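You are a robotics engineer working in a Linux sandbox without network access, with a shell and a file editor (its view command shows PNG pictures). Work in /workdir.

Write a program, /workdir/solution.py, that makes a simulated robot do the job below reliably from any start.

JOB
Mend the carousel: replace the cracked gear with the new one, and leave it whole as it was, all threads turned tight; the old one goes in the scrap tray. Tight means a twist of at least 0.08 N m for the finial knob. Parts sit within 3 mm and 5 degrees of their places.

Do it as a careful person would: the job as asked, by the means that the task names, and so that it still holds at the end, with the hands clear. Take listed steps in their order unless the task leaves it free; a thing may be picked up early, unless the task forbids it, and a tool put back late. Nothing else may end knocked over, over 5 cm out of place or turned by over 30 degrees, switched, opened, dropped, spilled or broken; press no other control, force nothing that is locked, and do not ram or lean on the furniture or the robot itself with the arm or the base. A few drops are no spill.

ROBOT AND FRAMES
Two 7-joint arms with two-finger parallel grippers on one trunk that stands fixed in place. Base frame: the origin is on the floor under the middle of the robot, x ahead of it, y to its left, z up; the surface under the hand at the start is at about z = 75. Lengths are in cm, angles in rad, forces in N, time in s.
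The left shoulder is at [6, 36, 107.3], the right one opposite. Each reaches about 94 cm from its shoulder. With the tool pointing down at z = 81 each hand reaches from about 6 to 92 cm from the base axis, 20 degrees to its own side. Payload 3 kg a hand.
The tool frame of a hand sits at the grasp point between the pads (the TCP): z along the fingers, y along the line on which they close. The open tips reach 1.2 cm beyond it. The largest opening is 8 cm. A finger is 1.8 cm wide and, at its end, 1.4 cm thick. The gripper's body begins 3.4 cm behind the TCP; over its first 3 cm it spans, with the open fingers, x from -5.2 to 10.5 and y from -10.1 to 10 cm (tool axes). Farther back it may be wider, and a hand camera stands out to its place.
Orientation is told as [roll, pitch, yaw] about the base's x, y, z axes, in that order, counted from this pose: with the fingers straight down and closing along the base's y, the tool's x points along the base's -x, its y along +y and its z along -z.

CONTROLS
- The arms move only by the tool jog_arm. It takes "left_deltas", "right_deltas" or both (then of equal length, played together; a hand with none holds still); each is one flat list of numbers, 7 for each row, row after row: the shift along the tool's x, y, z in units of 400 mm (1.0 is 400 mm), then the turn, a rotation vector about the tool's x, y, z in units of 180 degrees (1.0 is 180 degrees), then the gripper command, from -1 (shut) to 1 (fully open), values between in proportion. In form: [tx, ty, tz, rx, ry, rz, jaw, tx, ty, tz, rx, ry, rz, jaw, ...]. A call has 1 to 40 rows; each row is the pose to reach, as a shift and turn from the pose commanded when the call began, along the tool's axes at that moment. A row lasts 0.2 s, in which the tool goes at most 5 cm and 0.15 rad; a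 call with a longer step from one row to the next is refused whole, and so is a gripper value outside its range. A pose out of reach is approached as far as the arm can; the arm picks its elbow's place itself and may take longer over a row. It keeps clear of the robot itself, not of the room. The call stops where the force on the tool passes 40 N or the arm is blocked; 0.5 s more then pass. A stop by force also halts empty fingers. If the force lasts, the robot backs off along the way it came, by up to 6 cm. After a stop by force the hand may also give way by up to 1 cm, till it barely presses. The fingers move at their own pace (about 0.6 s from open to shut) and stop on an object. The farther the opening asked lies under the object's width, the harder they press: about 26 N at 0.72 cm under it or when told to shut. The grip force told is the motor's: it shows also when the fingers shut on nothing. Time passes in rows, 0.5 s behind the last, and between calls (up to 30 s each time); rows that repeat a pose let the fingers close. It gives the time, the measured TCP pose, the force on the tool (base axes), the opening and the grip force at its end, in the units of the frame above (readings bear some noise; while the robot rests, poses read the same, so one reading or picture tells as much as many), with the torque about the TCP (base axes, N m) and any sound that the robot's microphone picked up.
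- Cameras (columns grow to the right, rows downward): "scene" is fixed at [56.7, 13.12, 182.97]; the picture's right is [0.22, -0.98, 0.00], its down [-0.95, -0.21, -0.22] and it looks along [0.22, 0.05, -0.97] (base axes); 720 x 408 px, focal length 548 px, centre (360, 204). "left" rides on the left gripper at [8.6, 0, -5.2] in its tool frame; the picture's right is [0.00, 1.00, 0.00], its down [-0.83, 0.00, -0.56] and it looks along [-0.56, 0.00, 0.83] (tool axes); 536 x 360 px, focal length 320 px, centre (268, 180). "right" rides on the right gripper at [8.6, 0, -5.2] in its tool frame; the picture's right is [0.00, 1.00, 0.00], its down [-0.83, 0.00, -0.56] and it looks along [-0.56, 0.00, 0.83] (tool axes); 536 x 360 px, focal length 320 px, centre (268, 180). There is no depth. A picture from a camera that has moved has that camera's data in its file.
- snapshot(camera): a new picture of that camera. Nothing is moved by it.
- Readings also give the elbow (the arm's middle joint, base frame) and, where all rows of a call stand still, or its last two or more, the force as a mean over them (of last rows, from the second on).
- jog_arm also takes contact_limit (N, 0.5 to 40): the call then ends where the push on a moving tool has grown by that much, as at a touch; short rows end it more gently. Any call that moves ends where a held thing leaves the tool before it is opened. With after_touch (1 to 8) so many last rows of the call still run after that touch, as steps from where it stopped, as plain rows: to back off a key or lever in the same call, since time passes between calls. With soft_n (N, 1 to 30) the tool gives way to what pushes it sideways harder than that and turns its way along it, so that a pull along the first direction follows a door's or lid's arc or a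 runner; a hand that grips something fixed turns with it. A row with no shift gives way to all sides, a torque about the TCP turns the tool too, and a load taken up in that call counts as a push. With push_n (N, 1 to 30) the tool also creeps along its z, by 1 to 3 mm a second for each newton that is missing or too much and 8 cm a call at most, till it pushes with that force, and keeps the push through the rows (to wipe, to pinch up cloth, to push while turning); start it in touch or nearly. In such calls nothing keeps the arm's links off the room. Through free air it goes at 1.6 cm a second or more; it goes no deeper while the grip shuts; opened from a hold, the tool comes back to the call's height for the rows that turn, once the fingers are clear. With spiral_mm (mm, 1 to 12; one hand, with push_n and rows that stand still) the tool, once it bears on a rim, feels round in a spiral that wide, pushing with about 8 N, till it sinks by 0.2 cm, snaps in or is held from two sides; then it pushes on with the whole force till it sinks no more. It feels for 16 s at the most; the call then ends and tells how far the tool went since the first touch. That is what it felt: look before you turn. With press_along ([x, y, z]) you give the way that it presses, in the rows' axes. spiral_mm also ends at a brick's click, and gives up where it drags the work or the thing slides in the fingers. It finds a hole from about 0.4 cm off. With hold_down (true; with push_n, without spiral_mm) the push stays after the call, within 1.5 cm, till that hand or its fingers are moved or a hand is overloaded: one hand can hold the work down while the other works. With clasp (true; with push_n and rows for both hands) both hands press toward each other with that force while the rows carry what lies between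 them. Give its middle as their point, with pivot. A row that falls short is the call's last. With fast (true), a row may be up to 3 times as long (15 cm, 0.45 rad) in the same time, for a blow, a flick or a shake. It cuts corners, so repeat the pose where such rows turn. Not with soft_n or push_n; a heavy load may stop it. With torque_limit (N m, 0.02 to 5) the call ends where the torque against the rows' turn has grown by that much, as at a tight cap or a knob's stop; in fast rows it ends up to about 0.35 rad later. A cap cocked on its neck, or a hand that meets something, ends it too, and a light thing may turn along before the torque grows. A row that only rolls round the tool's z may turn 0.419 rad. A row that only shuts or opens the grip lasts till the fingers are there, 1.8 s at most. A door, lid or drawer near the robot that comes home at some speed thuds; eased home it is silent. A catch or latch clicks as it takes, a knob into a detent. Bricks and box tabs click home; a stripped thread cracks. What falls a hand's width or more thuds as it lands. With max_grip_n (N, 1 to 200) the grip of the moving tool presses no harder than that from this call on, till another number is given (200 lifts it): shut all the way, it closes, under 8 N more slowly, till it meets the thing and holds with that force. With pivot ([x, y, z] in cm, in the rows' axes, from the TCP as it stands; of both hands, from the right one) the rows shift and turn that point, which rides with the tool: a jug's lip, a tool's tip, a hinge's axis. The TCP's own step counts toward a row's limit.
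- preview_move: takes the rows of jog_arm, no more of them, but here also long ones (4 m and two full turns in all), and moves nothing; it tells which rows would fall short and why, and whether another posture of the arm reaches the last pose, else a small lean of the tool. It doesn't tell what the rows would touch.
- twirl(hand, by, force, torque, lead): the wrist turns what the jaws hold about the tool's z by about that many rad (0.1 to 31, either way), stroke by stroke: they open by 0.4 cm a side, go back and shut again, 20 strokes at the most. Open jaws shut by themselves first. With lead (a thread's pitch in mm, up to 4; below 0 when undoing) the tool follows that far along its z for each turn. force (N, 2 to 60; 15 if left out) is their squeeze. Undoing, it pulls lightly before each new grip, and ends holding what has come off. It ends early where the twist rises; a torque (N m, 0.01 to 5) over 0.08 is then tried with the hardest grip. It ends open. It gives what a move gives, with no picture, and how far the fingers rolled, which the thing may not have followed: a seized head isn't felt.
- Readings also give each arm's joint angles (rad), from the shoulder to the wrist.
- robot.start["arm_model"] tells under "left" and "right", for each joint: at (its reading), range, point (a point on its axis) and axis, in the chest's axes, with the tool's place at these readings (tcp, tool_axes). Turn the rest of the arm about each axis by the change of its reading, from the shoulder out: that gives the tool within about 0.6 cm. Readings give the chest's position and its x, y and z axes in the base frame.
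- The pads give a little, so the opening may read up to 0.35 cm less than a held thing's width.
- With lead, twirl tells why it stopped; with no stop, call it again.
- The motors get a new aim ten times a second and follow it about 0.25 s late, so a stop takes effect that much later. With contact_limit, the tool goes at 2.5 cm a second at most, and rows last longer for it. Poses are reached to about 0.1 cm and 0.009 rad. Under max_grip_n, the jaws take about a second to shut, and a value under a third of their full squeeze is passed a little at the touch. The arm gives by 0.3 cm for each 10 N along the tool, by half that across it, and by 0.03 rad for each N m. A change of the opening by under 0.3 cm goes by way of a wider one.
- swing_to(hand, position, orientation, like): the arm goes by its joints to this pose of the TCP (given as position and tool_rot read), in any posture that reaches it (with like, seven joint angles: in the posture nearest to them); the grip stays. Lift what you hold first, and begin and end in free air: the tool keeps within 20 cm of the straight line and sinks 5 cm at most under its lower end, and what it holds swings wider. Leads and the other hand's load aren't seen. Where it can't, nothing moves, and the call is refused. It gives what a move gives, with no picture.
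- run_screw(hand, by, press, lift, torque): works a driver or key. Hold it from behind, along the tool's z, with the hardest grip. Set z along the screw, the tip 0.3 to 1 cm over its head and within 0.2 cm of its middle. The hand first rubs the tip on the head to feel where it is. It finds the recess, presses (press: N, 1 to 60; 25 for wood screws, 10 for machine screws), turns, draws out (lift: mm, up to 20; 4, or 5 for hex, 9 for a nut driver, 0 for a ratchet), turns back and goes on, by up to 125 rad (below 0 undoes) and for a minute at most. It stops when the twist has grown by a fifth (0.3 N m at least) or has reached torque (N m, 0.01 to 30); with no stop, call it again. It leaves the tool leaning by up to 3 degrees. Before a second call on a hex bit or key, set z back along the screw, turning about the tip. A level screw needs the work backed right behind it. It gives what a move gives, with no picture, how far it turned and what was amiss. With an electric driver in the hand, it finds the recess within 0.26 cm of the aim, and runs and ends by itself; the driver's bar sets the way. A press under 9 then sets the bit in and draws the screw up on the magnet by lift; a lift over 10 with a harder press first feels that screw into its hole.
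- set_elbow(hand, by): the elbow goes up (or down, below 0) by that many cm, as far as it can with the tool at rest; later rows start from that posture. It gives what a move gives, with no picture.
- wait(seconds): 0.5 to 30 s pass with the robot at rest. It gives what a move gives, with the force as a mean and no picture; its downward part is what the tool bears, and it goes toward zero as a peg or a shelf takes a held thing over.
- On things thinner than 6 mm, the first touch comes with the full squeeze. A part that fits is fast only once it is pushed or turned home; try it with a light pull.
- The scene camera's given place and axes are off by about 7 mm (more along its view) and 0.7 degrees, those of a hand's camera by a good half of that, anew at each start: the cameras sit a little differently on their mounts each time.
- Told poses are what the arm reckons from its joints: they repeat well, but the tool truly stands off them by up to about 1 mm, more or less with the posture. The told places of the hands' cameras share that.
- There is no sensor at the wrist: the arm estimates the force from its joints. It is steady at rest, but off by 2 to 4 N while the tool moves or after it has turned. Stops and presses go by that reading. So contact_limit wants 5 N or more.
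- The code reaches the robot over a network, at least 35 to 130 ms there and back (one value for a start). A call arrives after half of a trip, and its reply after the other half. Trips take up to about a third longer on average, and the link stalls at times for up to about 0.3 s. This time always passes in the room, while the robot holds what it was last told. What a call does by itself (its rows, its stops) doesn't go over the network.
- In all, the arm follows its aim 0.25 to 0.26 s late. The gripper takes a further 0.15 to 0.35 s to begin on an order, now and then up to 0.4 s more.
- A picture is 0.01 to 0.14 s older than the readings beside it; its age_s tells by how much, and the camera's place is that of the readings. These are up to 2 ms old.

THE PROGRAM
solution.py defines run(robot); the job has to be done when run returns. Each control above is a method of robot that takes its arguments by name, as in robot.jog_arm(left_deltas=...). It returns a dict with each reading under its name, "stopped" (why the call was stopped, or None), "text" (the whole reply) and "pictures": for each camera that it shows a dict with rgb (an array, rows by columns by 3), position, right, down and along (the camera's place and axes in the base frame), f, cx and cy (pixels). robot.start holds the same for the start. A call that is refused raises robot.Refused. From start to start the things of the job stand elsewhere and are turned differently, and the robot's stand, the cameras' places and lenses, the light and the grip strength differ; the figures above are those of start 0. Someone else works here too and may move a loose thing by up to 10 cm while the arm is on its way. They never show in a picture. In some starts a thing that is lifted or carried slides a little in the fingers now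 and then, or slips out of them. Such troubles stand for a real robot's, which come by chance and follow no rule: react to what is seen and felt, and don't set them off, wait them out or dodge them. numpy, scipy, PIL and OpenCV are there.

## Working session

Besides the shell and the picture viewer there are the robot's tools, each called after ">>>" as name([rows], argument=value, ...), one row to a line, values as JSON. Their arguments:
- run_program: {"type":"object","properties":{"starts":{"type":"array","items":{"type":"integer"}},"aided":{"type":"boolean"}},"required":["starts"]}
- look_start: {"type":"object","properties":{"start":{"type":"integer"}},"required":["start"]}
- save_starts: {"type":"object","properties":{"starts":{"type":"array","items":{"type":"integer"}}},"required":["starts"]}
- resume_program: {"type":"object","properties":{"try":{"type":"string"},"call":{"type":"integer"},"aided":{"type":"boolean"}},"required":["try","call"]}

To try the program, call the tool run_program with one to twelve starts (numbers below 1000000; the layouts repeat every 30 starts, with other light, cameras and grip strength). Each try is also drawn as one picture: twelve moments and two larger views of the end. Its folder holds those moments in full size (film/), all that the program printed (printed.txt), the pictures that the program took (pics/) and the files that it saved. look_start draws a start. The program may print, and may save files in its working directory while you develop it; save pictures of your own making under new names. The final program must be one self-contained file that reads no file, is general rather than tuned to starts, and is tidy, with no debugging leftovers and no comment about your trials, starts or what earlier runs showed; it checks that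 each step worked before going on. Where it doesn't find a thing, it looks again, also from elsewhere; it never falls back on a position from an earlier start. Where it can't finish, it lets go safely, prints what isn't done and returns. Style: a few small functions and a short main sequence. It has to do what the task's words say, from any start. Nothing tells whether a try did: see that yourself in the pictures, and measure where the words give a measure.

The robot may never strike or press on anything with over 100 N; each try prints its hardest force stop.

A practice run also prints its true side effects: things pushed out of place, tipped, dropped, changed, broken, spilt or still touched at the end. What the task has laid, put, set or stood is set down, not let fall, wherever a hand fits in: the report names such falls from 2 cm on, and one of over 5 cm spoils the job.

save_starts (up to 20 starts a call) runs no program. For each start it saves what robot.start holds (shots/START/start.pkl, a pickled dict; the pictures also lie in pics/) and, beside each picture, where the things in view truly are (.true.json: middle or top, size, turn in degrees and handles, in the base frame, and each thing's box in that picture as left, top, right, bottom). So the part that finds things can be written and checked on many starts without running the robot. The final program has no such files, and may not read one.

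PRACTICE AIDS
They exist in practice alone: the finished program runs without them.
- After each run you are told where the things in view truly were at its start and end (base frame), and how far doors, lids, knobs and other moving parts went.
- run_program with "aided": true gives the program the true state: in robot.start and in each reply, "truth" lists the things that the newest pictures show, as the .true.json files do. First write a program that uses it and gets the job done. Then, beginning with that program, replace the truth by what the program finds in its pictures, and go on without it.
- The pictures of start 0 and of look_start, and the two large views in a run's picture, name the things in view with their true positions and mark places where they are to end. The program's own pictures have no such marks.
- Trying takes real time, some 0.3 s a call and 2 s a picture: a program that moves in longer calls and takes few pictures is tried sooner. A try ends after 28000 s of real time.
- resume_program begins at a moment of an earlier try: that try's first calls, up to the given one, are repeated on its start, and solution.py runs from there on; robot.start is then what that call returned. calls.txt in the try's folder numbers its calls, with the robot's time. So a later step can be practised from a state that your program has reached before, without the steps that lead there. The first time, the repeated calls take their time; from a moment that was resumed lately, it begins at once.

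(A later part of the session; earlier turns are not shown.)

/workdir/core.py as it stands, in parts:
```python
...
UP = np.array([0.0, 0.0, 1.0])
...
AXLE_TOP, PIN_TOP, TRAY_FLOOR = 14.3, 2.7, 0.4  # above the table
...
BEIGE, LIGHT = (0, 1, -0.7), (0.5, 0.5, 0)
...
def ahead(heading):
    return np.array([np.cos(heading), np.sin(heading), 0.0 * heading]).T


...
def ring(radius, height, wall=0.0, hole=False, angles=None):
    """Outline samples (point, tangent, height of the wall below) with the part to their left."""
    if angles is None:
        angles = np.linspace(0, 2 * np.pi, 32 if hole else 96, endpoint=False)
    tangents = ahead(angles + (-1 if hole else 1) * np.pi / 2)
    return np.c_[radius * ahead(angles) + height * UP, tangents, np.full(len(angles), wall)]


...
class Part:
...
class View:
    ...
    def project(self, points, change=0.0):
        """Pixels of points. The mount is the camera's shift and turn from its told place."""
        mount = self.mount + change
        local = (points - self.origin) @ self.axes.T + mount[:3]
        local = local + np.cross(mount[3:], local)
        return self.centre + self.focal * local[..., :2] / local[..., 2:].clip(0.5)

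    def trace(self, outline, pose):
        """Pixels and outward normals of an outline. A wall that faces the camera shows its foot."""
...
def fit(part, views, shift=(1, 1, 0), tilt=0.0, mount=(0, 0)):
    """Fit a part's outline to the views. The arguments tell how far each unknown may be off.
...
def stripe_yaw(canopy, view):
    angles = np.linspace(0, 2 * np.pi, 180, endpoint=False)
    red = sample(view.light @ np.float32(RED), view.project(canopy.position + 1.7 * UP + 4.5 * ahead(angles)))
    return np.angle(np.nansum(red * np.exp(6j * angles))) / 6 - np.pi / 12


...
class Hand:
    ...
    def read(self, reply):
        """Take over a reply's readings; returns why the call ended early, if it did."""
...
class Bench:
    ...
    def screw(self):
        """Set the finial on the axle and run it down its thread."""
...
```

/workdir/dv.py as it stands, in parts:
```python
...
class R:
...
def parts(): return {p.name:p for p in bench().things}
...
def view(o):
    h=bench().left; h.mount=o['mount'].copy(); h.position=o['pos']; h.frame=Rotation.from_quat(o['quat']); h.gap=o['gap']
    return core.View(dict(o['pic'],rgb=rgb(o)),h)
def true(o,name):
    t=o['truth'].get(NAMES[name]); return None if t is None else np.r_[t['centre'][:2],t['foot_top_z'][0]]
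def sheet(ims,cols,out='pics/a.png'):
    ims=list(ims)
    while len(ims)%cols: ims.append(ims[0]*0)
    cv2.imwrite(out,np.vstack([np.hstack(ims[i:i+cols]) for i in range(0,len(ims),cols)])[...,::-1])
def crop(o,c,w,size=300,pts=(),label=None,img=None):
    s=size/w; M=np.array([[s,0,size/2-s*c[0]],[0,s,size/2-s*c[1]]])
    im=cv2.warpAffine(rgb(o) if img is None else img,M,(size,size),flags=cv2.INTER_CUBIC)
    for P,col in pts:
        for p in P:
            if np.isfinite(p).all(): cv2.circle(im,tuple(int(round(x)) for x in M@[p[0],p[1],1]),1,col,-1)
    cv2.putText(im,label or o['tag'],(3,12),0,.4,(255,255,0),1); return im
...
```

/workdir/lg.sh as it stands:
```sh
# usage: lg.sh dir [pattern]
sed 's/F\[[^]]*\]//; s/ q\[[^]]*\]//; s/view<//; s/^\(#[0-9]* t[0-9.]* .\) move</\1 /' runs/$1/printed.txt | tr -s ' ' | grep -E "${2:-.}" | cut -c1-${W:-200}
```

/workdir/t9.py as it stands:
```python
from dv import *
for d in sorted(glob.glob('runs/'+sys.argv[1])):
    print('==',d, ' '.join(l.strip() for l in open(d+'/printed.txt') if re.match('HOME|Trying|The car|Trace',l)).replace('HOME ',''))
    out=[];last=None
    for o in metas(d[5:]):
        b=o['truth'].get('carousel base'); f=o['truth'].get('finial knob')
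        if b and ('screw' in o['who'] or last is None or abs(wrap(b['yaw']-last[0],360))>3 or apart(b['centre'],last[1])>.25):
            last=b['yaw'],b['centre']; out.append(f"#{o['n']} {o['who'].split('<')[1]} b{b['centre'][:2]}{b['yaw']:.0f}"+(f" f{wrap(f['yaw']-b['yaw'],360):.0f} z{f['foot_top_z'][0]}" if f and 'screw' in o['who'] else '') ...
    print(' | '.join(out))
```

>>> run_program(starts=[1,4,6,7,9,10,11,13,16,17,18,20], aided=true)

```text
start 1: the program ran to its end; ended at 668 s after 348 calls; force stops 0; side effects: none; picture: runs/031_start1/film.png
truly, at the start (base frame, cm): carousel base middle [84.8, 22.1, 82.2], turned -122.0 degrees; base lid middle [84.8, 22.1, 78.6], turned -122.0 degrees; car platform middle [84.8, 22.1, 82.8], turned -122.0 degrees; striped canopy middle [84.8, 22.1, 86.5], turned -122.0 degrees; new gear middle [71.6, 44.0, 75.9], turned -139.0 degrees; finial knob middle [84.8, 22.1, 89.8], turned -122.0 degrees; scrap tray top [80.1, -1.4, 75.4], turned -72.0 degrees
truly, at the end (base frame, cm): carousel base middle [85.2, 21.5, 82.2], turned -117.0 degrees; base lid middle [85.3, 21.5, 78.6], turned -119.0 degrees; car platform middle [85.2, 21.5, 82.8], turned -119.0 degrees; striped canopy middle [85.3, 21.5, 86.5], turned -119.0 degrees; finial knob middle [69.1, 51.1, 76.1], turned -83.0 degrees; cracked gear middle [80.0, -1.5, 76.3], turned -165.0 degrees; scrap tray top [80.1, -1.4, 75.4], turned -72.0 degrees

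start 4: the program ran to its end; ended at 812 s after 405 calls; force stops 0; side effects: none; picture: runs/031_start4/film.png
truly, at the start (base frame, cm): carousel base middle [83.5, 19.8, 82.2], turned -138.0 degrees; base lid middle [83.5, 19.8, 78.6], turned -138.0 degrees; car platform middle [83.5, 19.8, 82.8], turned -138.0 degrees; striped canopy middle [83.5, 19.8, 86.5], turned -138.0 degrees; new gear middle [85.2, 37.2, 75.9], turned -119.0 degrees; finial knob middle [83.5, 19.8, 89.8], turned -138.0 degrees; scrap tray top [70.4, -6.0, 75.4], turned -118.0 degrees; scrap tray middle [70.4, -6.0, 76.5], turned -118.0 degrees
truly, at the end (base frame, cm): carousel base middle [83.6, 19.3, 82.2], turned -139.0 degrees; base lid middle [83.7, 19.2, 78.6], turned -141.0 degrees; car platform middle [83.6, 19.3, 82.8], turned -141.0 degrees; striped canopy middle [83.6, 19.3, 86.5], turned -141.0 degrees; finial knob middle [83.6, 19.3, 89.8], turned -151.0 degrees; cracked gear middle [70.4, -6.1, 76.3], turned -170.0 degrees; scrap tray top [70.4, -6.0, 75.4], turned -118.0 degrees

start 6: the program ran to its end; ended at 830 s after 423 calls; force stops 0; side effects: none; picture: runs/031_start6/film.png
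truly, at the start (base frame, cm): carousel base middle [80.0, 13.8, 82.2], turned -66.0 degrees; base lid middle [80.0, 13.8, 78.6], turned -66.0 degrees; car platform middle [80.0, 13.8, 82.8], turned -66.0 degrees; striped canopy middle [80.0, 13.8, 86.5], turned -66.0 degrees; new gear middle [69.3, 30.0, 75.9], turned 167.0 degrees; finial knob middle [80.0, 13.8, 89.8], turned -66.0 degrees; scrap tray top [75.1, -12.2, 75.4], turned -115.0 degrees; scrap tray middle [75.1, -12.2, 76.5], turned -115.0 degrees
truly, at the end (base frame, cm): carousel base middle [80.6, 13.9, 82.2], turned -71.0 degrees; base lid middle [80.6, 13.9, 78.6], turned -72.0 degrees; car platform middle [80.7, 13.8, 82.8], turned -73.0 degrees; striped canopy middle [80.7, 13.8, 86.5], turned -73.0 degrees; finial knob middle [80.6, 13.9, 89.8], turned -103.0 degrees; cracked gear middle [74.8, -12.0, 76.3], turned -77.0 degrees; scrap tray top [75.1, -12.2, 75.4], turned -115.0 degrees

start 7: the program ran to its end; ended at 622 s after 322 calls; force stops 0; side effects: none; picture: runs/031_start7/film.png
truly, at the start (base frame, cm): carousel base middle [74.7, 20.0, 82.2], turned -97.0 degrees; base lid middle [74.7, 20.0, 78.6], turned -97.0 degrees; car platform middle [74.7, 20.0, 82.8], turned -97.0 degrees; striped canopy middle [74.7, 20.0, 86.5], turned -97.0 degrees; new gear middle [72.7, -1.1, 75.9], turned -72.0 degrees; finial knob middle [74.7, 20.0, 89.8], turned -97.0 degrees; scrap tray top [83.0, 2.0, 75.4], turned 177.0 degrees
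truly, at the end (base frame, cm): carousel base middle [75.1, 19.9, 82.2], turned -91.0 degrees; base lid middle [75.1, 20.0, 78.6], turned -91.0 degrees; car platform middle [75.1, 19.9, 82.8], turned -92.0 degrees; striped canopy middle [78.9, 32.6, 77.1], turned -48.0 degrees; finial knob middle [69.0, 50.1, 76.1], turned -60.0 degrees; cracked gear middle [83.0, 1.9, 76.3], turned -160.0 degrees; scrap tray top [83.0, 2.0, 75.4], turned 177.0 degrees

start 9: the program ran to its end; ended at 862 s after 426 calls; force stops 0; side effects: none; picture: runs/031_start9/film.png
truly, at the start (base frame, cm): carousel base middle [68.8, 16.8, 82.2], turned -126.0 degrees; base lid middle [68.8, 16.8, 78.6], turned -126.0 degrees; car platform middle [68.8, 16.8, 82.8], turned -126.0 degrees; striped canopy middle [68.8, 16.8, 86.5], turned -126.0 degrees; new gear middle [74.4, -2.1, 75.9], turned 7.0 degrees; finial knob middle [68.8, 16.8, 89.8], turned -126.0 degrees; scrap tray top [79.3, -14.8, 75.4], turned -115.0 degrees; scrap tray middle [79.3, -14.8, 76.5], turned -115.0 degrees
truly, at the end (base frame, cm): carousel base middle [68.9, 16.8, 82.2], turned -138.0 degrees; base lid middle [69.0, 16.9, 78.6], turned -138.0 degrees; car platform middle [69.0, 16.9, 82.8], turned -139.0 degrees; striped canopy middle [68.9, 16.9, 86.5], turned -138.0 degrees; finial knob middle [68.9, 16.8, 89.8], turned -141.0 degrees; cracked gear middle [79.4, -14.9, 76.3], turned 149.0 degrees; scrap tray top [79.3, -14.8, 75.4], turned -115.0 degrees

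start 10: the program ran to its end; ended at 825 s after 407 calls; force stops 0; side effects: none; picture: runs/031_start10/film.png
truly, at the start (base frame, cm): carousel base middle [77.0, 12.3, 82.2], turned -82.0 degrees; base lid middle [77.0, 12.3, 78.6], turned -82.0 degrees; car platform middle [77.0, 12.3, 82.8], turned -82.0 degrees; striped canopy middle [77.0, 12.3, 86.5], turned -82.0 degrees; new gear middle [76.2, 27.8, 75.9], turned 39.0 degrees; finial knob middle [77.0, 12.3, 89.8], turned -82.0 degrees; scrap tray top [75.5, -13.0, 75.4], turned -118.0 degrees; scrap tray middle [75.5, -13.0, 76.5], turned -118.0 degrees
truly, at the end (base frame, cm): carousel base middle [76.9, 12.2, 82.2], turned -94.0 degrees; base lid middle [77.0, 12.2, 78.6], turned -96.0 degrees; car platform middle [77.0, 12.2, 82.8], turned -94.0 degrees; striped canopy middle [77.0, 12.2, 86.5], turned -94.0 degrees; finial knob middle [76.9, 12.2, 89.8], turned -101.0 degrees; cracked gear middle [75.7, -13.0, 76.3], turned -85.0 degrees; scrap tray top [75.5, -13.0, 75.4], turned -118.0 degrees

start 11: the program ran to its end; ended at 887 s after 451 calls; force stops 0; side effects: none; picture: runs/031_start11/film.png
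truly, at the start (base frame, cm): carousel base middle [71.6, 21.9, 82.2], turned -59.0 degrees; base lid middle [71.6, 21.9, 78.6], turned -59.0 degrees; car platform middle [71.6, 21.9, 82.8], turned -59.0 degrees; striped canopy middle [71.6, 21.9, 86.5], turned -59.0 degrees; new gear middle [67.9, 35.4, 75.9], turned 22.0 degrees; finial knob middle [71.6, 21.9, 89.8], turned -59.0 degrees; scrap tray top [73.2, -0.9, 75.4], turned -103.0 degrees
truly, at the end (base frame, cm): carousel base middle [71.9, 21.8, 82.2], turned -68.0 degrees; base lid middle [72.0, 21.8, 78.6], turned -68.0 degrees; car platform middle [71.9, 21.8, 82.8], turned -68.0 degrees; striped canopy middle [71.9, 21.8, 86.5], turned -68.0 degrees; finial knob middle [71.9, 21.8, 89.8], turned -76.0 degrees; cracked gear middle [73.0, -1.0, 76.3], turned -77.0 degrees; scrap tray top [73.2, -0.9, 75.4], turned -103.0 degrees

start 13: the program ran to its end; ended at 899 s after 428 calls; force stops 0; side effects: none; picture: runs/031_start13/film.png
truly, at the start (base frame, cm): carousel base middle [80.9, 10.0, 82.2], turned -101.0 degrees; base lid middle [80.9, 10.0, 78.6], turned -101.0 degrees; car platform middle [80.9, 10.0, 82.8], turned -101.0 degrees; striped canopy middle [80.9, 10.0, 86.5], turned -101.0 degrees; new gear middle [84.0, 23.1, 75.9], turned 90.0 degrees; finial knob middle [80.9, 10.0, 89.8], turned -101.0 degrees; scrap tray top [83.6, -13.1, 75.4], turned -98.0 degrees
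truly, at the end (base frame, cm): carousel base middle [81.2, 9.3, 82.2], turned -114.0 degrees; base lid middle [81.2, 9.3, 78.6], turned -114.0 degrees; car platform middle [81.2, 9.3, 82.8], turned -117.0 degrees; striped canopy middle [81.2, 9.3, 86.5], turned -115.0 degrees; finial knob middle [81.2, 9.3, 89.8], turned -160.0 degrees; cracked gear middle [83.3, -13.4, 76.3], turned -119.0 degrees; scrap tray top [83.6, -13.1, 75.4], turned -98.0 degrees

start 16: the program ran to its end; ended at 835 s after 403 calls; force stops 0; side effects: none; picture: runs/031_start16/film.png
truly, at the start (base frame, cm): carousel base middle [81.1, 23.4, 82.2], turned -67.0 degrees; base lid middle [81.1, 23.4, 78.6], turned -67.0 degrees; car platform middle [81.1, 23.4, 82.8], turned -67.0 degrees; striped canopy middle [81.1, 23.4, 86.5], turned -67.0 degrees; new gear middle [74.0, 34.4, 75.9], turned -85.0 degrees; finial knob middle [81.1, 23.4, 89.8], turned -67.0 degrees; scrap tray top [71.8, 3.0, 75.4], turned -64.0 degrees; scrap tray middle [71.8, 3.0, 76.5], turned -64.0 degrees
truly, at the end (base frame, cm): carousel base middle [81.0, 23.9, 82.2], turned -77.0 degrees; base lid middle [81.0, 23.9, 78.6], turned -73.0 degrees; car platform middle [81.0, 23.9, 82.8], turned -72.0 degrees; striped canopy middle [81.0, 23.9, 86.5], turned -72.0 degrees; finial knob middle [81.0, 23.9, 89.8], turned -74.0 degrees; cracked gear middle [71.5, 2.9, 76.3], turned -70.0 degrees; scrap tray top [71.8, 3.0, 75.4], turned -64.0 degrees

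start 17: the program ran to its end; ended at 826 s after 419 calls; force stops 0; side effects: none; picture: runs/031_start17/film.png
truly, at the start (base frame, cm): carousel base middle [73.7, 7.8, 82.2], turned -111.0 degrees; base lid middle [73.7, 7.8, 78.6], turned -111.0 degrees; car platform middle [73.7, 7.8, 82.8], turned -111.0 degrees; striped canopy middle [73.7, 7.8, 86.5], turned -111.0 degrees; new gear middle [80.8, 20.0, 75.9], turned -8.0 degrees; finial knob middle [73.7, 7.8, 89.8], turned -111.0 degrees; scrap tray top [76.0, -9.8, 75.4], turned -62.0 degrees; scrap tray middle [76.0, -9.8, 76.5], turned -62.0 degrees
truly, at the end (base frame, cm): carousel base middle [74.1, 7.8, 82.2], turned -128.0 degrees; base lid middle [74.1, 7.8, 78.6], turned -129.0 degrees; car platform middle [74.2, 7.8, 82.8], turned -128.0 degrees; striped canopy middle [74.2, 7.8, 86.5], turned -128.0 degrees; finial knob middle [74.1, 7.8, 89.8], turned -134.0 degrees; cracked gear middle [75.9, -10.0, 76.3], turned -169.0 degrees; scrap tray top [76.0, -9.8, 75.4], turned -62.0 degrees

start 18: the program ran to its end; ended at 808 s after 404 calls; force stops 0; side effects: none; picture: runs/031_start18/film.png
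truly, at the start (base frame, cm): carousel base middle [70.1, 17.9, 82.2], turned -54.0 degrees; base lid middle [70.1, 17.9, 78.6], turned -54.0 degrees; car platform middle [70.1, 17.9, 82.8], turned -54.0 degrees; striped canopy middle [70.1, 17.9, 86.5], turned -54.0 degrees; new gear middle [83.1, 12.9, 75.9], turned -124.0 degrees; finial knob middle [70.1, 17.9, 89.8], turned -54.0 degrees; scrap tray top [78.3, -11.4, 75.4], turned -101.0 degrees; scrap tray middle [78.3, -11.4, 76.5], turned -101.0 degrees
truly, at the end (base frame, cm): carousel base middle [70.0, 18.3, 82.2], turned -58.0 degrees; base lid middle [70.0, 18.3, 78.6], turned -57.0 degrees; car platform middle [70.0, 18.3, 82.8], turned -56.0 degrees; striped canopy middle [70.0, 18.3, 86.5], turned -57.0 degrees; finial knob middle [70.0, 18.3, 89.8], turned -62.0 degrees; cracked gear middle [78.0, -11.6, 76.3], turned -106.0 degrees; scrap tray top [78.3, -11.4, 75.4], turned -101.0 degrees

start 20: the program ran to its end; ended at 802 s after 399 calls; force stops 0; side effects: none; picture: runs/031_start20/film.png
truly, at the start (base frame, cm): carousel base middle [71.5, 17.0, 82.2], turned -67.0 degrees; base lid middle [71.5, 17.0, 78.6], turned -67.0 degrees; car platform middle [71.5, 17.0, 82.8], turned -67.0 degrees; striped canopy middle [71.5, 17.0, 86.5], turned -67.0 degrees; new gear middle [74.6, 34.7, 75.9], turned 174.0 degrees; finial knob middle [71.5, 17.0, 89.8], turned -67.0 degrees; scrap tray top [78.7, -7.4, 75.4], turned -61.0 degrees; scrap tray middle [78.7, -7.4, 76.5], turned -61.0 degrees
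truly, at the end (base frame, cm): carousel base middle [71.2, 17.6, 82.2], turned -73.0 degrees; base lid middle [71.1, 17.7, 78.6], turned -72.0 degrees; car platform middle [71.1, 17.7, 82.8], turned -72.0 degrees; striped canopy middle [71.1, 17.7, 86.5], turned -72.0 degrees; finial knob middle [71.2, 17.6, 89.8], turned -142.0 degrees; cracked gear middle [78.4, -7.4, 76.3], turned -79.0 degrees; scrap tray top [78.7, -7.4, 75.4], turned -61.0 degrees
```

```bash
cd /workdir; cat > sm.sh <<'E'
for d in runs/$1_*; do echo "== $d $(grep -E '^(Trying|Stopped|The car|Trace)' $d/printed.txt | cut -c1-100 | tr '\n' ' ') $(grep -o 'heard: [a-z]*' $d/printed.txt | tr '\n' ' ') spirals $(grep -cE '^#[0-9]+ t[0-9.]+ l put_on' $d/printed.txt) nips $(( $(grep -c 'snap tighten' $d/printed.txt) - 1 )) oor $(grep -c 'out of reach' $d/printed.txt)"; grep TOUCH $d/printed.txt | awk '$3>0.14||$3<-0.14{printf "%s%d %s, ", substr($2,1,3),NR,$3}'; grep -o "twirl<screw.*" $d/printed.txt | sed 's/.*g[0-9.]* //; s/the twist at the wrist//; s/to the torque asked for//' | tr '\n' ' '; echo; done
E
bash sm.sh 031
```

```text
== runs/031_start1 Stopped because the place for the finial cannot be reached. Not done: rebuilding the carousel with t   spirals 5 nips -1 oor 0

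== runs/031_start10 The carousel is mended.   spirals 0 nips -1 oor 0
put11 0.18, scr17 0.26, q[ 0.1  0.8  0.3  1.3 -0.2  1.1 -1.5] STOP  rose  ['fingers rolled: 4.206', 'strokes: 5'] 
== runs/031_start11 The carousel is mended.   spirals 2 nips -1 oor 0
q[ 0.2  0.6  0.   1.7 -0.   0.9 -0.5] STOP  rose  ['fingers rolled: 4.363', 'strokes: 9'] 
== runs/031_start13 The carousel is mended.   spirals 1 nips -1 oor 0
set1 0.52, put11 0.42, q[ 0.2  1.1  0.2  0.8 -0.2  1.3 -1.5] STOP  rose  ['fingers rolled: 5.061', 'strokes: 9'] 
== runs/031_start16 The carousel is mended.   spirals 1 nips -1 oor 0
put11 0.39, q[ 0.1  0.9  0.   1.2 -0.   1.1 -0.4] STOP  rose  ['fingers rolled: 4.259', 'strokes: 9'] 
== runs/031_start17 Trying again: the green gear has moved. The carousel is mended.   spirals 0 nips -1 oor 0
q[ 0.2  0.8  0.3  1.4 -0.2  1.  -1.7] STOP  rose  ['fingers rolled: 4.154', 'strokes: 3'] 
== runs/031_start18 The carousel is mended.   spirals 0 nips -1 oor 0
put11 0.32, q[ 0.2  0.5  0.1  1.7 -0.1  0.9 -0.5] STOP  rose  ['fingers rolled: 4.346', 'strokes: 9'] 
== runs/031_start20 The carousel is mended.   spirals 3 nips -1 oor 0
q[ 0.2  0.6  0.1  1.7 -0.   0.9 -0.6] STOP  rose  ['fingers rolled: 5.498', 'strokes: 8'] 
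== runs/031_start4 The carousel is mended.   spirals 3 nips -1 oor 0
put11 0.44, q[ 0.1  1.1  0.2  0.8 -0.2  1.2 -1.7] STOP  rose  ['fingers rolled: 4.416', 'strokes: 5'] 
== runs/031_start6 The carousel is mended.   spirals 2 nips -1 oor 0
q[ 0.2  1.   0.2  1.  -0.1  1.2 -1. ] STOP  rose  ['fingers rolled: 4.835', 'strokes: 9'] 
== runs/031_start7 Trying again: the canopy has moved. Stopped because no hand reaches the canopy. Not done: rebuilding the carousel with the new gear, tig   spirals 3 nips -1 oor 0

== runs/031_start9 The carousel is mended.   spirals 0 nips -1 oor 0
q[ 0.2  0.5  0.1  1.8 -0.1  0.8 -0.3] STOP  rose  ['fingers rolled: 4.224', 'strokes: 9'] 
```

```bash
cd /workdir && cat > t18.py <<'E'
from dv import *
def P(l): return np.array(re.search(r' p\[([^]]*)\]',l)[1].split(),float)
for d in sorted(sum((glob.glob('runs/'+a) for a in sys.argv[1:]),[])):
    L=open(d+'/printed.txt').read().split('\n'); k=0; out=[]
    for i,l in enumerate(L):
        if 'settle<put_on' in l: a=P(l)
        if re.match(r'#\d+ t[\d.]+ l put_on',l): out.append(f"{'NGLPC'[k%5]} {P(l)[:2]-a[:2]}")
        if 'TOUCH put_on' in l: k+=1
    print(d[5:],' '.join(out))
E
python3 t18.py '031_*' '029_*'; python3 t9.py '031_start1' '031_start13' | cut -c1-600;  W=150 bash lg.sh 031_start1 | sed -n '/^#19[0-9] .*<scrap/,/TOUCH press_home.*xx/p' | grep -E "fit|settle|press<put|l put_on|snap|jaws<grasp" | sed 's/| base true/|/; s/foot [0-9.]* //g' | head -50
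```

```text
029_start1 
029_start2 N [0.02 0.1 ] G [-0.1   0.02] L [-0.11  0.05] P [-0.18  0.07] C [-0.19  0.21]
029_start5 C [ 0.22 -0.17]
029_start8 N [-0.06 -0.01] G [0.03 0.04]
031_start1 N [-0.17  0.12] G [-0.08  0.04] L [-0.03 -0.05] P [-0.2   0.11] C [-0.06  0.07]
031_start10 
031_start11 N [-0.17  0.25] G [-0.09  0.01]
031_start13 C [-0.08 -0.04]
031_start16 L [0.12 0.23]
031_start17 
031_start18 
031_start20 N [ 0.1  -0.11] G [ 0.06 -0.14] C [ 0.31 -0.1 ]
031_start4 N [-0.22 -0.15] G [-0.09  0.  ] C [-0.06  0.04]
031_start6 N [0.03 0.25] L [-0.08 -0.04]
031_start7 N [-0.14 -0.06] G [-0.07 -0.04] L [-0.19 -0.04]
031_start9 
== runs/031_start1 
#5 look b[84.8, 22.1]-122 | #153 look b[84.9, 21.8]-119 | #169 look b[85.1, 21.6]-118
```

```bash
cd /workdir && cat > t18.py <<'E'
from dv import *
def P(l): return np.array(re.search(r' p\[([^]]*)\]',l)[1].split(),float)
for d in sorted(sum((glob.glob('runs/'+a) for a in sys.argv[1:]),[])):
    L=open(d+'/printed.txt').read().split('\n'); k=0; out=[]; sp=''; fits=[]
    for i,l in enumerate(L):
        m=re.match(r'\s+fit (.*?) \[([^]]*)\].*err \[([^]]*)\]',l)
        if m: fits.append((m[1],np.array(m[2].split(),float),np.array(m[3].split(),float)))
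        if 'settle<put_on' in l: a=P(l)
        if re.match(r'#\d+ t[\d.]+ l put_on',l): sp='*'
        if 'touch<put_on' in l: e=P(l)
        if 'TOUCH put_on' in l:
            f=lambda v:'%+3.0f%+3.0f'%tuple(100*v[:2])
            out.append(f"{'NGLPC'[k%5]}{sp or ' '} b{f(fits[-3][2])} l{f(fits[-2][2])} c-l{f(fits[-1][2]-fits[-2][2])} go{f(e-a)}"); k+=1; sp=''
    print(d[5:].replace('start','').ljust(6),'|'.join(out))
E
python3 t18.py '031_*' '029_*' '026_*'
```

```text
026_12 
026_14 
026_19 
026_2  
026_23 
026_3  
029_1  
029_2  N* b -3 -8 l -9 -7 c-l +0 +4 go+1294+466|G* b -3 -8 l-11-12 c-l -2 +6 go+1041+392|L* b -4-12 l -4-16 c-l -3 -1 go+1047+393|P* b -3-11 l -2-10 c-l -3 +0 go+1038+398|C* b -6 -9 l -3 -9 c-l +0 +0 go+1044+398
029_5  N  b -1 -3 l -4-11 c-l +5 -3 go+279-824|G  b -3 -1 l-12 -6 c-l -1 +1 go+92-1004|L  b -4 +5 l +1 -5 c-l -3 -4 go+93-1024|P  b -2 -3 l -6 -2 c-l -2 +1 go+106-1024|C* b -8 -4 l -7 -7 c-l +0 -3 go+111-1021
029_8  N* b -2 -3 l-13 -1 c-l +3 -5 go+658+773|G* b +1 -7 l -5 -7 c-l +5 +4 go+424+849|L  b +1 -5 l -6 -8 c-l -1 +5 go+415+850|P  b -6 -9 l -9 -5 c-l +4 +6 go+420+849|C  b -6 -1 l -5 -6 c-l +2 +3 go+422+849
031_1  N* b +5-14 l +5-22 c-l +7 +1 go-344-1163|G* b+10-12 l +8-15 c-l -1 +2 go-583-1252|L* b+11-15 l +6-13 c-l-10 -3 go-587-1253|P* b -2-16 l -0-15 c-l -2 -3 go-594-1241|C* b +5-22 l +3-11 c-l -2 -1 go-599-1248
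031_10 N  b -1-13 l -3 -5 c-l +4 -1 go+392-121|G  b +3 +1 l -4-13 c-l +3 +4 go+245-324|L  b -4 -0 l -4 -8 c-l +0 +5 go+233-323|P  b -4-12 l-11-16 c-l +4 +6 go+238-319|C  b -2-13 l -4-13 c-l +3 +5 go+234-323
031_11 N* b -0 +0 l -4 -2 c-l +0 -7 go+832-1041|G* b +7 -2 l -6 -6 c-l +4 -2 go+762-1308|L  b -0 +0 l -1 -9 c-l -2 -1 go+762-1305|P  b +3 -3 l -8 -2 c-l +5 -1 go+752-1309|C  b +3 -4 l +2 -3 c-l +0 -6 go+763-1290
031_13 N  b +9 -2 l -3 -5 c-l +1 +4 go+19+71|G  b +9 -0 l -1-12 c-l -1 +0 go-182-89|L  b +9 -5 l -0 -7 c-l -9 -9 go-188-82|P  b -2 -8 l -1-12 c-l +0 -3 go-182-82|C* b -1-10 l +2 -6 c-l -1 -2 go-198-71
031_16 N  b +1 +6 l-12 +3 c-l +5 -5 go-71-1229|G  b -5+14 l-11 +2 c-l +4 +1 go-166-1472|L* b -7+15 l -8 +2 c-l -2 -4 go-167-1481|P  b -5 +6 l -7 +9 c-l +2 +1 go-164-1504|C  b -8 +8 l -1 +6 c-l -1 -1 go-174-1512
031_17 N  b +2 +1 l +8 +5 c-l -6 -3 go+771+232|G  b +5 +4 l -0 -3 c-l -4 -1 go+535+110|L  b +7+10 l +2 +2 c-l -5 -8 go+534+106|P  b +1 +8 l +5 +1 c-l -2 -4 go+530+104|C  b -2 +1 l +7 +8 c-l -3 -1 go+529+110
031_18 N  b +4+11 l +0 +8 c-l +0+10 go+957-677|G  b -1+10 l -4 +6 c-l -4 +0 go+936-935|L  b -1+12 l -4 +4 c-l -3 -4 go+927-941|P  b -6+11 l -7 +9 c-l -5 -1 go+945-934|C  b -5 +9 l -8 +4 c-l +0 +2 go+940-938
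031_20 N* b +5+13 l-11 +9 c-l +7 -2 go+875-612|G* b +6+13 l -8 +4 c-l +0 +2 go+791-865|L  b +4+11 l -9+11 c-l -3 -2 go+790-865|P  b -6 +3 l -5 -0 c-l +1 +2 go+804-856|C* b -9 +4 l +2 +4 c-l -1 +3 go+815-874
031_4  N* b +7 +6 l -1 -9 c-l -3 +7 go-173-1056|G* b +3 +6 l -1 -7 c-l -1 +2 go-420-1045|L  b +1 +6 l -3 -3 c-l -1 +2 go-423-1042|P  b -2 +1 l -0 -5 c-l +0 +2 go-421-1039|C* b +1 +1 l -0 -2 c-l +1 +4 go-416-1027
031_6  N* b+18 +4 l +6 -1 c-l -4 +3 go-27-245|G  b+17 +2 l +9 -4 c-l +0 -2 go-115-529|L* b+18 +8 l +7 -0 c-l -2 +0 go-134-530|P  b +9 +0 l+15 +2 c-l -2 -2 go-133-521|C  b+12 +5 l+11 +4 c-l -2 +3 go-131-512
031_7  N* b+18 +9 l +7 +1 c-l -6 +1 go+594-920|G* b+17+11 l +2 +3 c-l +1 -4 go+411-1110|L* b+11 +9 l +4 +2 c-l +0-10 go+406-1109|P  b +4 -1 l +6 +4 c-l -1 +2 go+418-1106
031_9  N  b+11 +6 l +8+11 c-l -3 -2 go+1288-743|G  b+11 +9 l -0 +8 c-l +2 -3 go+1031-794|L  b+10+16 l +7+15 c-l +2 -9 go+1032-796|P  b +2 +6 l +1 +9 c-l +5 +0 go+1038-803|C  b +9 +5 l +7 +2 c-l +4 +1 go+1028-808
```

```bash
cd /workdir && cat > t19.py <<'E'
from dv import *
import collections
P=parts(); ims=[]; S=collections.defaultdict(list)
ax=Part('axle',LIGHT,ring(0.29,AXLE_TOP),[(.3,14.3)]); pin=Part('pin',LIGHT,ring(0.22,PIN_TOP),[(.3,14.3)])
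for o in sum((metas(a) for a in sys.argv[1:]),[]):
    n=o['part']
    if n in ('base','lid','platform','canopy') and 'confirm' in o['who'] and n in o['stack'] and 'cracked gear' not in o['stack']:
        b=P[n]; t=true(o,'base'); b.position=np.r_[t[:2],o['table']+b.seat]; v=view(o)
        if n=='canopy': b.yaw=stripe_yaw(b,v)
        c=fit(b,[v])[0][:3]; ax.position=np.r_[c[:2],o['table']]; pose,_,sh=fit(ax,[v],(.2,.2,0))
        h=np.arctan2(*Rotation.from_quat(o['quat']).apply([1,0,0])[1::-1]); R=np.array([ahead(h)[:2],ahead(h+np.pi/2)[:2]])
        S[n,len(o['stack'])].append([*R@(pose[:2]-c[:2]),*R@(c[:2]-true(o,n)[:2]),*R@(pose[:2]-t[:2]),sh])
        if len(o['stack'])!=2: ims.append(crop(o,v.project(ax.position+14.3*UP),40,120,[(v.trace(ax.outline,np.r_[pose,np.zeros(6)])[0][::8],(255,0,0))]))
for k in sorted(S):
    x=np.array(S[k]); print(k,len(x),'axle-fit, fit-true, axle-true (ahead,left), share: mean',x.mean(0),'sd',x.std(0))
sheet(ims[:60],10)
E
python3 t19.py '031_*'; sed -i "s/'touch<put_on' in l/'press<touch<' in l/; s/ b{f(fits\[-3\]\[2\])} l{f(fits\[-2\]\[2\])} c-l{f(fits\[-1\]\[2\]-fits\[-2\]\[2\])} go/ /" t18.py; python3 t18.py '031_*' '029_*'
```

```text
('base', 1) 12 axle-fit, fit-true, axle-true (ahead,left), share: mean [ 0.01  0.02  0.07 -0.01  0.08  0.01  0.55] sd [0.03 0.04 0.08 0.06 0.08 0.06 0.04]
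('base', 2) 13 axle-fit, fit-true, axle-true (ahead,left), share: mean [0.   0.03 0.08 0.   0.09 0.03 0.57] sd [0.02 0.04 0.05 0.07 0.06 0.08 0.03]
('base', 3) 12 axle-fit, fit-true, axle-true (ahead,left), share: mean [0.01 0.02 0.07 0.02 0.08 0.05 0.53] sd [0.03 0.03 0.07 0.09 0.07 0.08 0.03]
('canopy', 6) 11 axle-fit, fit-true, axle-true (ahead,left), share: mean [ 0.01 -0.01 -0.02 -0.01  0.01 -0.04  0.53] sd [0.04 0.04 0.06 0.07 0.07 0.14 0.02]
('lid', 4) 12 axle-fit, fit-true, axle-true (ahead,left), share: mean [ 0.02 -0.03 -0.01 -0.    0.06 -0.03  0.63] sd [0.04 0.05 0.05 0.07 0.08 0.12 0.08]
('platform', 5) 13 axle-fit, fit-true, axle-true (ahead,left), share: mean [ 0.02  0.02  0.02 -0.01  0.06  0.01  0.51] sd [0.04 0.05 0.08 0.08 0.08 0.12 0.04]
029_1  
029_2  N*  +2+10|G*  -9 +0|L* -10 +5|P* -18 +7|C* -17+15
029_5  N   -2 +2|G   +2 +2|L   +6 -6|P   +3 -7|C* +16-28
029_8  N*  -7 -2|G*  +3 +4|L   -8 +0|P   +5 +6|C   -1 +1
031_1  N* -14+11|G*  -5 +6|L*  -4 -7|P* -20+14|C*  -6 +6
031_10 N   -6 -2|G   -2 -1|L   +1 +2|P   +1 +8|C   +2 +3
031_11 N* -17+24|G*  -6 +4|L   +2 +5|P   -7 -9|C   +0 +9
031_13 N   -1 -1|G   +0 -6|L  -12 +0|P   +0-12|C*  -9 -6
031_16 N   +2 -3|G   -3 -4|L* +10+27|P   +9 +7|C   +0 +7
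031_17 N   -1 +0|G   +8 -9|L   -3-13|P   -2-11|C   -2 -1
031_18 N   +2 -9|G   -2 -3|L   -4 -6|P   +2 -3|C   +5 +1
031_20 N*  +9-14|G*  +7-14|L   +0-10|P   -2 -1|C* +30 -6
031_4  N* -22-16|G*  -7 -3|L   -3 +1|P   -4 +0|C*  -6 +4
031_6  N*  +2+25|G   +3 -3|L* -13 -9|P   -2 -5|C   -2 -1
031_7  N* -12 -6|G* -10 -3|L* -21 -6|P   +3 +0
031_9  N   -5 -1|G   -4 +1|L   -3 +2|P   +8 -4|C   -3-11
```

View /workdir/pics/a.png

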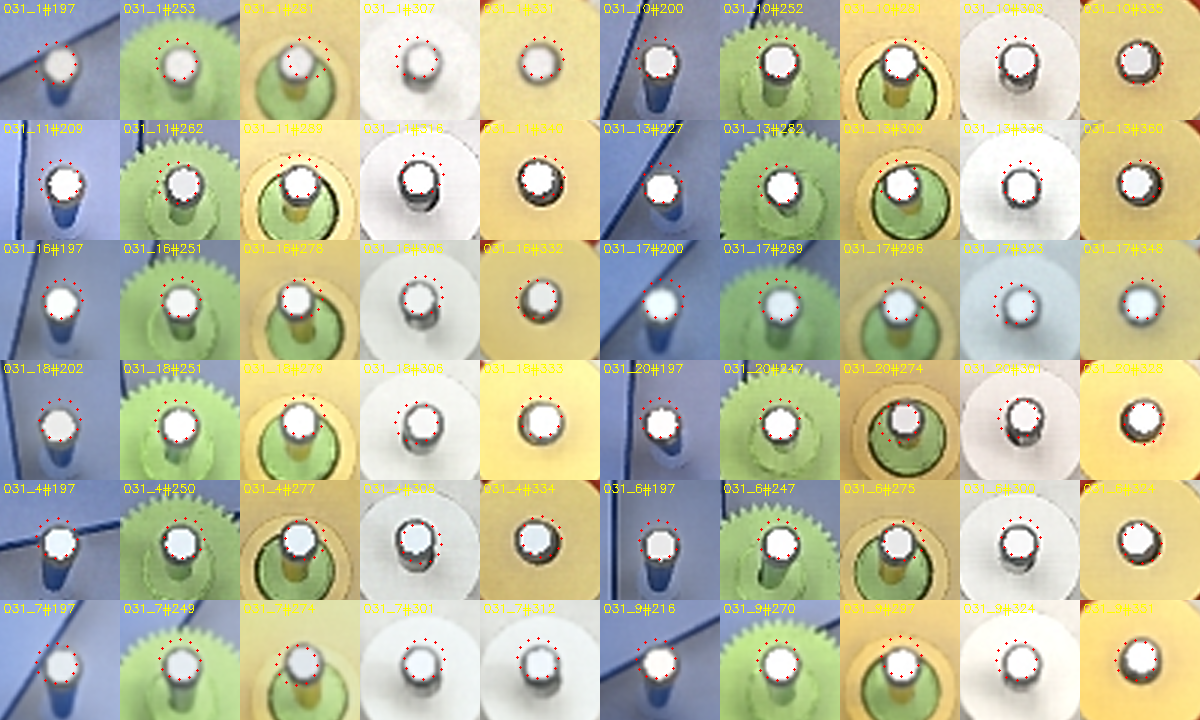

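```bash
cd /workdir && sed -i 's/ring(0.29,AXLE_TOP)/ring(0.215,AXLE_TOP)/' t19.py && python3 - <<'E'
s=open('t19.py').read()
s=s.replace("        if len(o['stack'])!=2:","        print(('\\n'+o['tag'].split('#')[0].ljust(7))*(len(o['stack'])==1),'NGLPCF'[len(o['stack'])-1],'%+3.0f%+3.0f'%tuple(100*(pose[:2]-c[:2])),end='|')\n        if len(o['stack'])!=2:")
open('t19.py','w').write(s)
E
python3 t19.py '031_*' '029_start[25]'
```

```text
031_1   N  -5 -5| G  -5 -4| L  -6 -4| P  -6 +2| C  -1 -4| F  -5 -1|
031_10  N  -3 -1| G  -1 -2| L  -3 -0| P  -4 -1| C  -3 +0| F  -2 +5|
031_11  N  -2 -9| G  -2 -7| L  -3 -8| P  -4 -3| C  -1 +2| F  -0 +4|
031_13  N -11 -7| G  -9 -8| L  -8 -8| P  -5 -5| C  -9 -7| F  -6 +3|
031_16  N  -4 -4| G  -3 -5| L  -3 -4| P  -4 +5| C  -1 +2| F  +5 -0|
031_17  N  -6 -3| G  -7 -5| G  -6 -4| L  -7 -5| P  -9 -2| C  -8 -5| F  -6 -3|
031_18  N  -8 -2| G  -8 -3| L  -8 -3| P  -3 -0| C  -2 -6| F  +1 -5|
031_20  N  -4 -5| G  -4 -4| L  -6 -3| P  +5 -6| C  +8 -4| F  +6 -3|
031_4   N  -4 -2| G  -5 -1| L  -4 -3| P  -1 +2| C  -2 +7| F  -2 +7|
031_6   N  -7 -4| G  -6 -4| L  -5 -4| P  -6 +1| C  -6 -1| F  -1 +5|
031_7   N  -6 -7| G  -6 -7| L  -6 -7| P  -1 -7| C  -6 -5| C  -6 -4|
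031_9   N  -5 -2| G  -5 -4| L  -5 -4| P  -6 -6| C  -3 -5| F  +4 +0|
029_2   N  -4 -1| G  -4 -0| G  -4 -1| L  -6 -2| P  -7 +7| C  -3 +1| F  -6 -3|
029_5   N  -5 -7| G  -6 -6| L  -4 -5| P  +4 -6| C  +1 -4| F  +3 +4| F  +4 +4|('base', 1) 14 axle-fit, fit-true, axle-true (ahead,left), share: mean [-0.07 -0.01  0.05 -0.01 -0.01 -0.02  1.  ] sd [0.02 0.02 0.08 0.06 0.08 0.06 0.  ]
('base', 2) 16 axle-fit, fit-true, axle-true (ahead,left), share: mean [-0.07 -0.01  0.06 -0.01 -0.01 -0.02  1.  ] sd [0.02 0.02 0.07 0.07 0.06 0.07 0.  ]
('base', 3) 14 axle-fit, fit-true, axle-true (ahead,left), share: mean [-0.07 -0.01  0.05  0.02 -0.01  0.    1.  ] sd [0.02 0.02 0.08 0.09 0.07 0.09 0.  ]
('canopy', 6) 14 axle-fit, fit-true, axle-true (ahead,left), share: mean [ 0.    0.01 -0.03 -0.02 -0.03 -0.02  1.  ] sd [0.04 0.04 0.06 0.07 0.07 0.08 0.  ]
('lid', 4) 14 axle-fit, fit-true, axle-true (ahead,left), share: mean [-0.04  0.   -0.01 -0.01 -0.02 -0.01  1.  ] sd [0.03 0.05 0.05 0.07 0.08 0.07 0.  ]
('platform', 5) 15 axle-fit, fit-true, axle-true (ahead,left), share: mean [-0.03 -0.01  0.   -0.01 -0.01 -0.02  1.  ] sd [0.04 0.03 0.08 0.08 0.06 0.07 0.  ]
```

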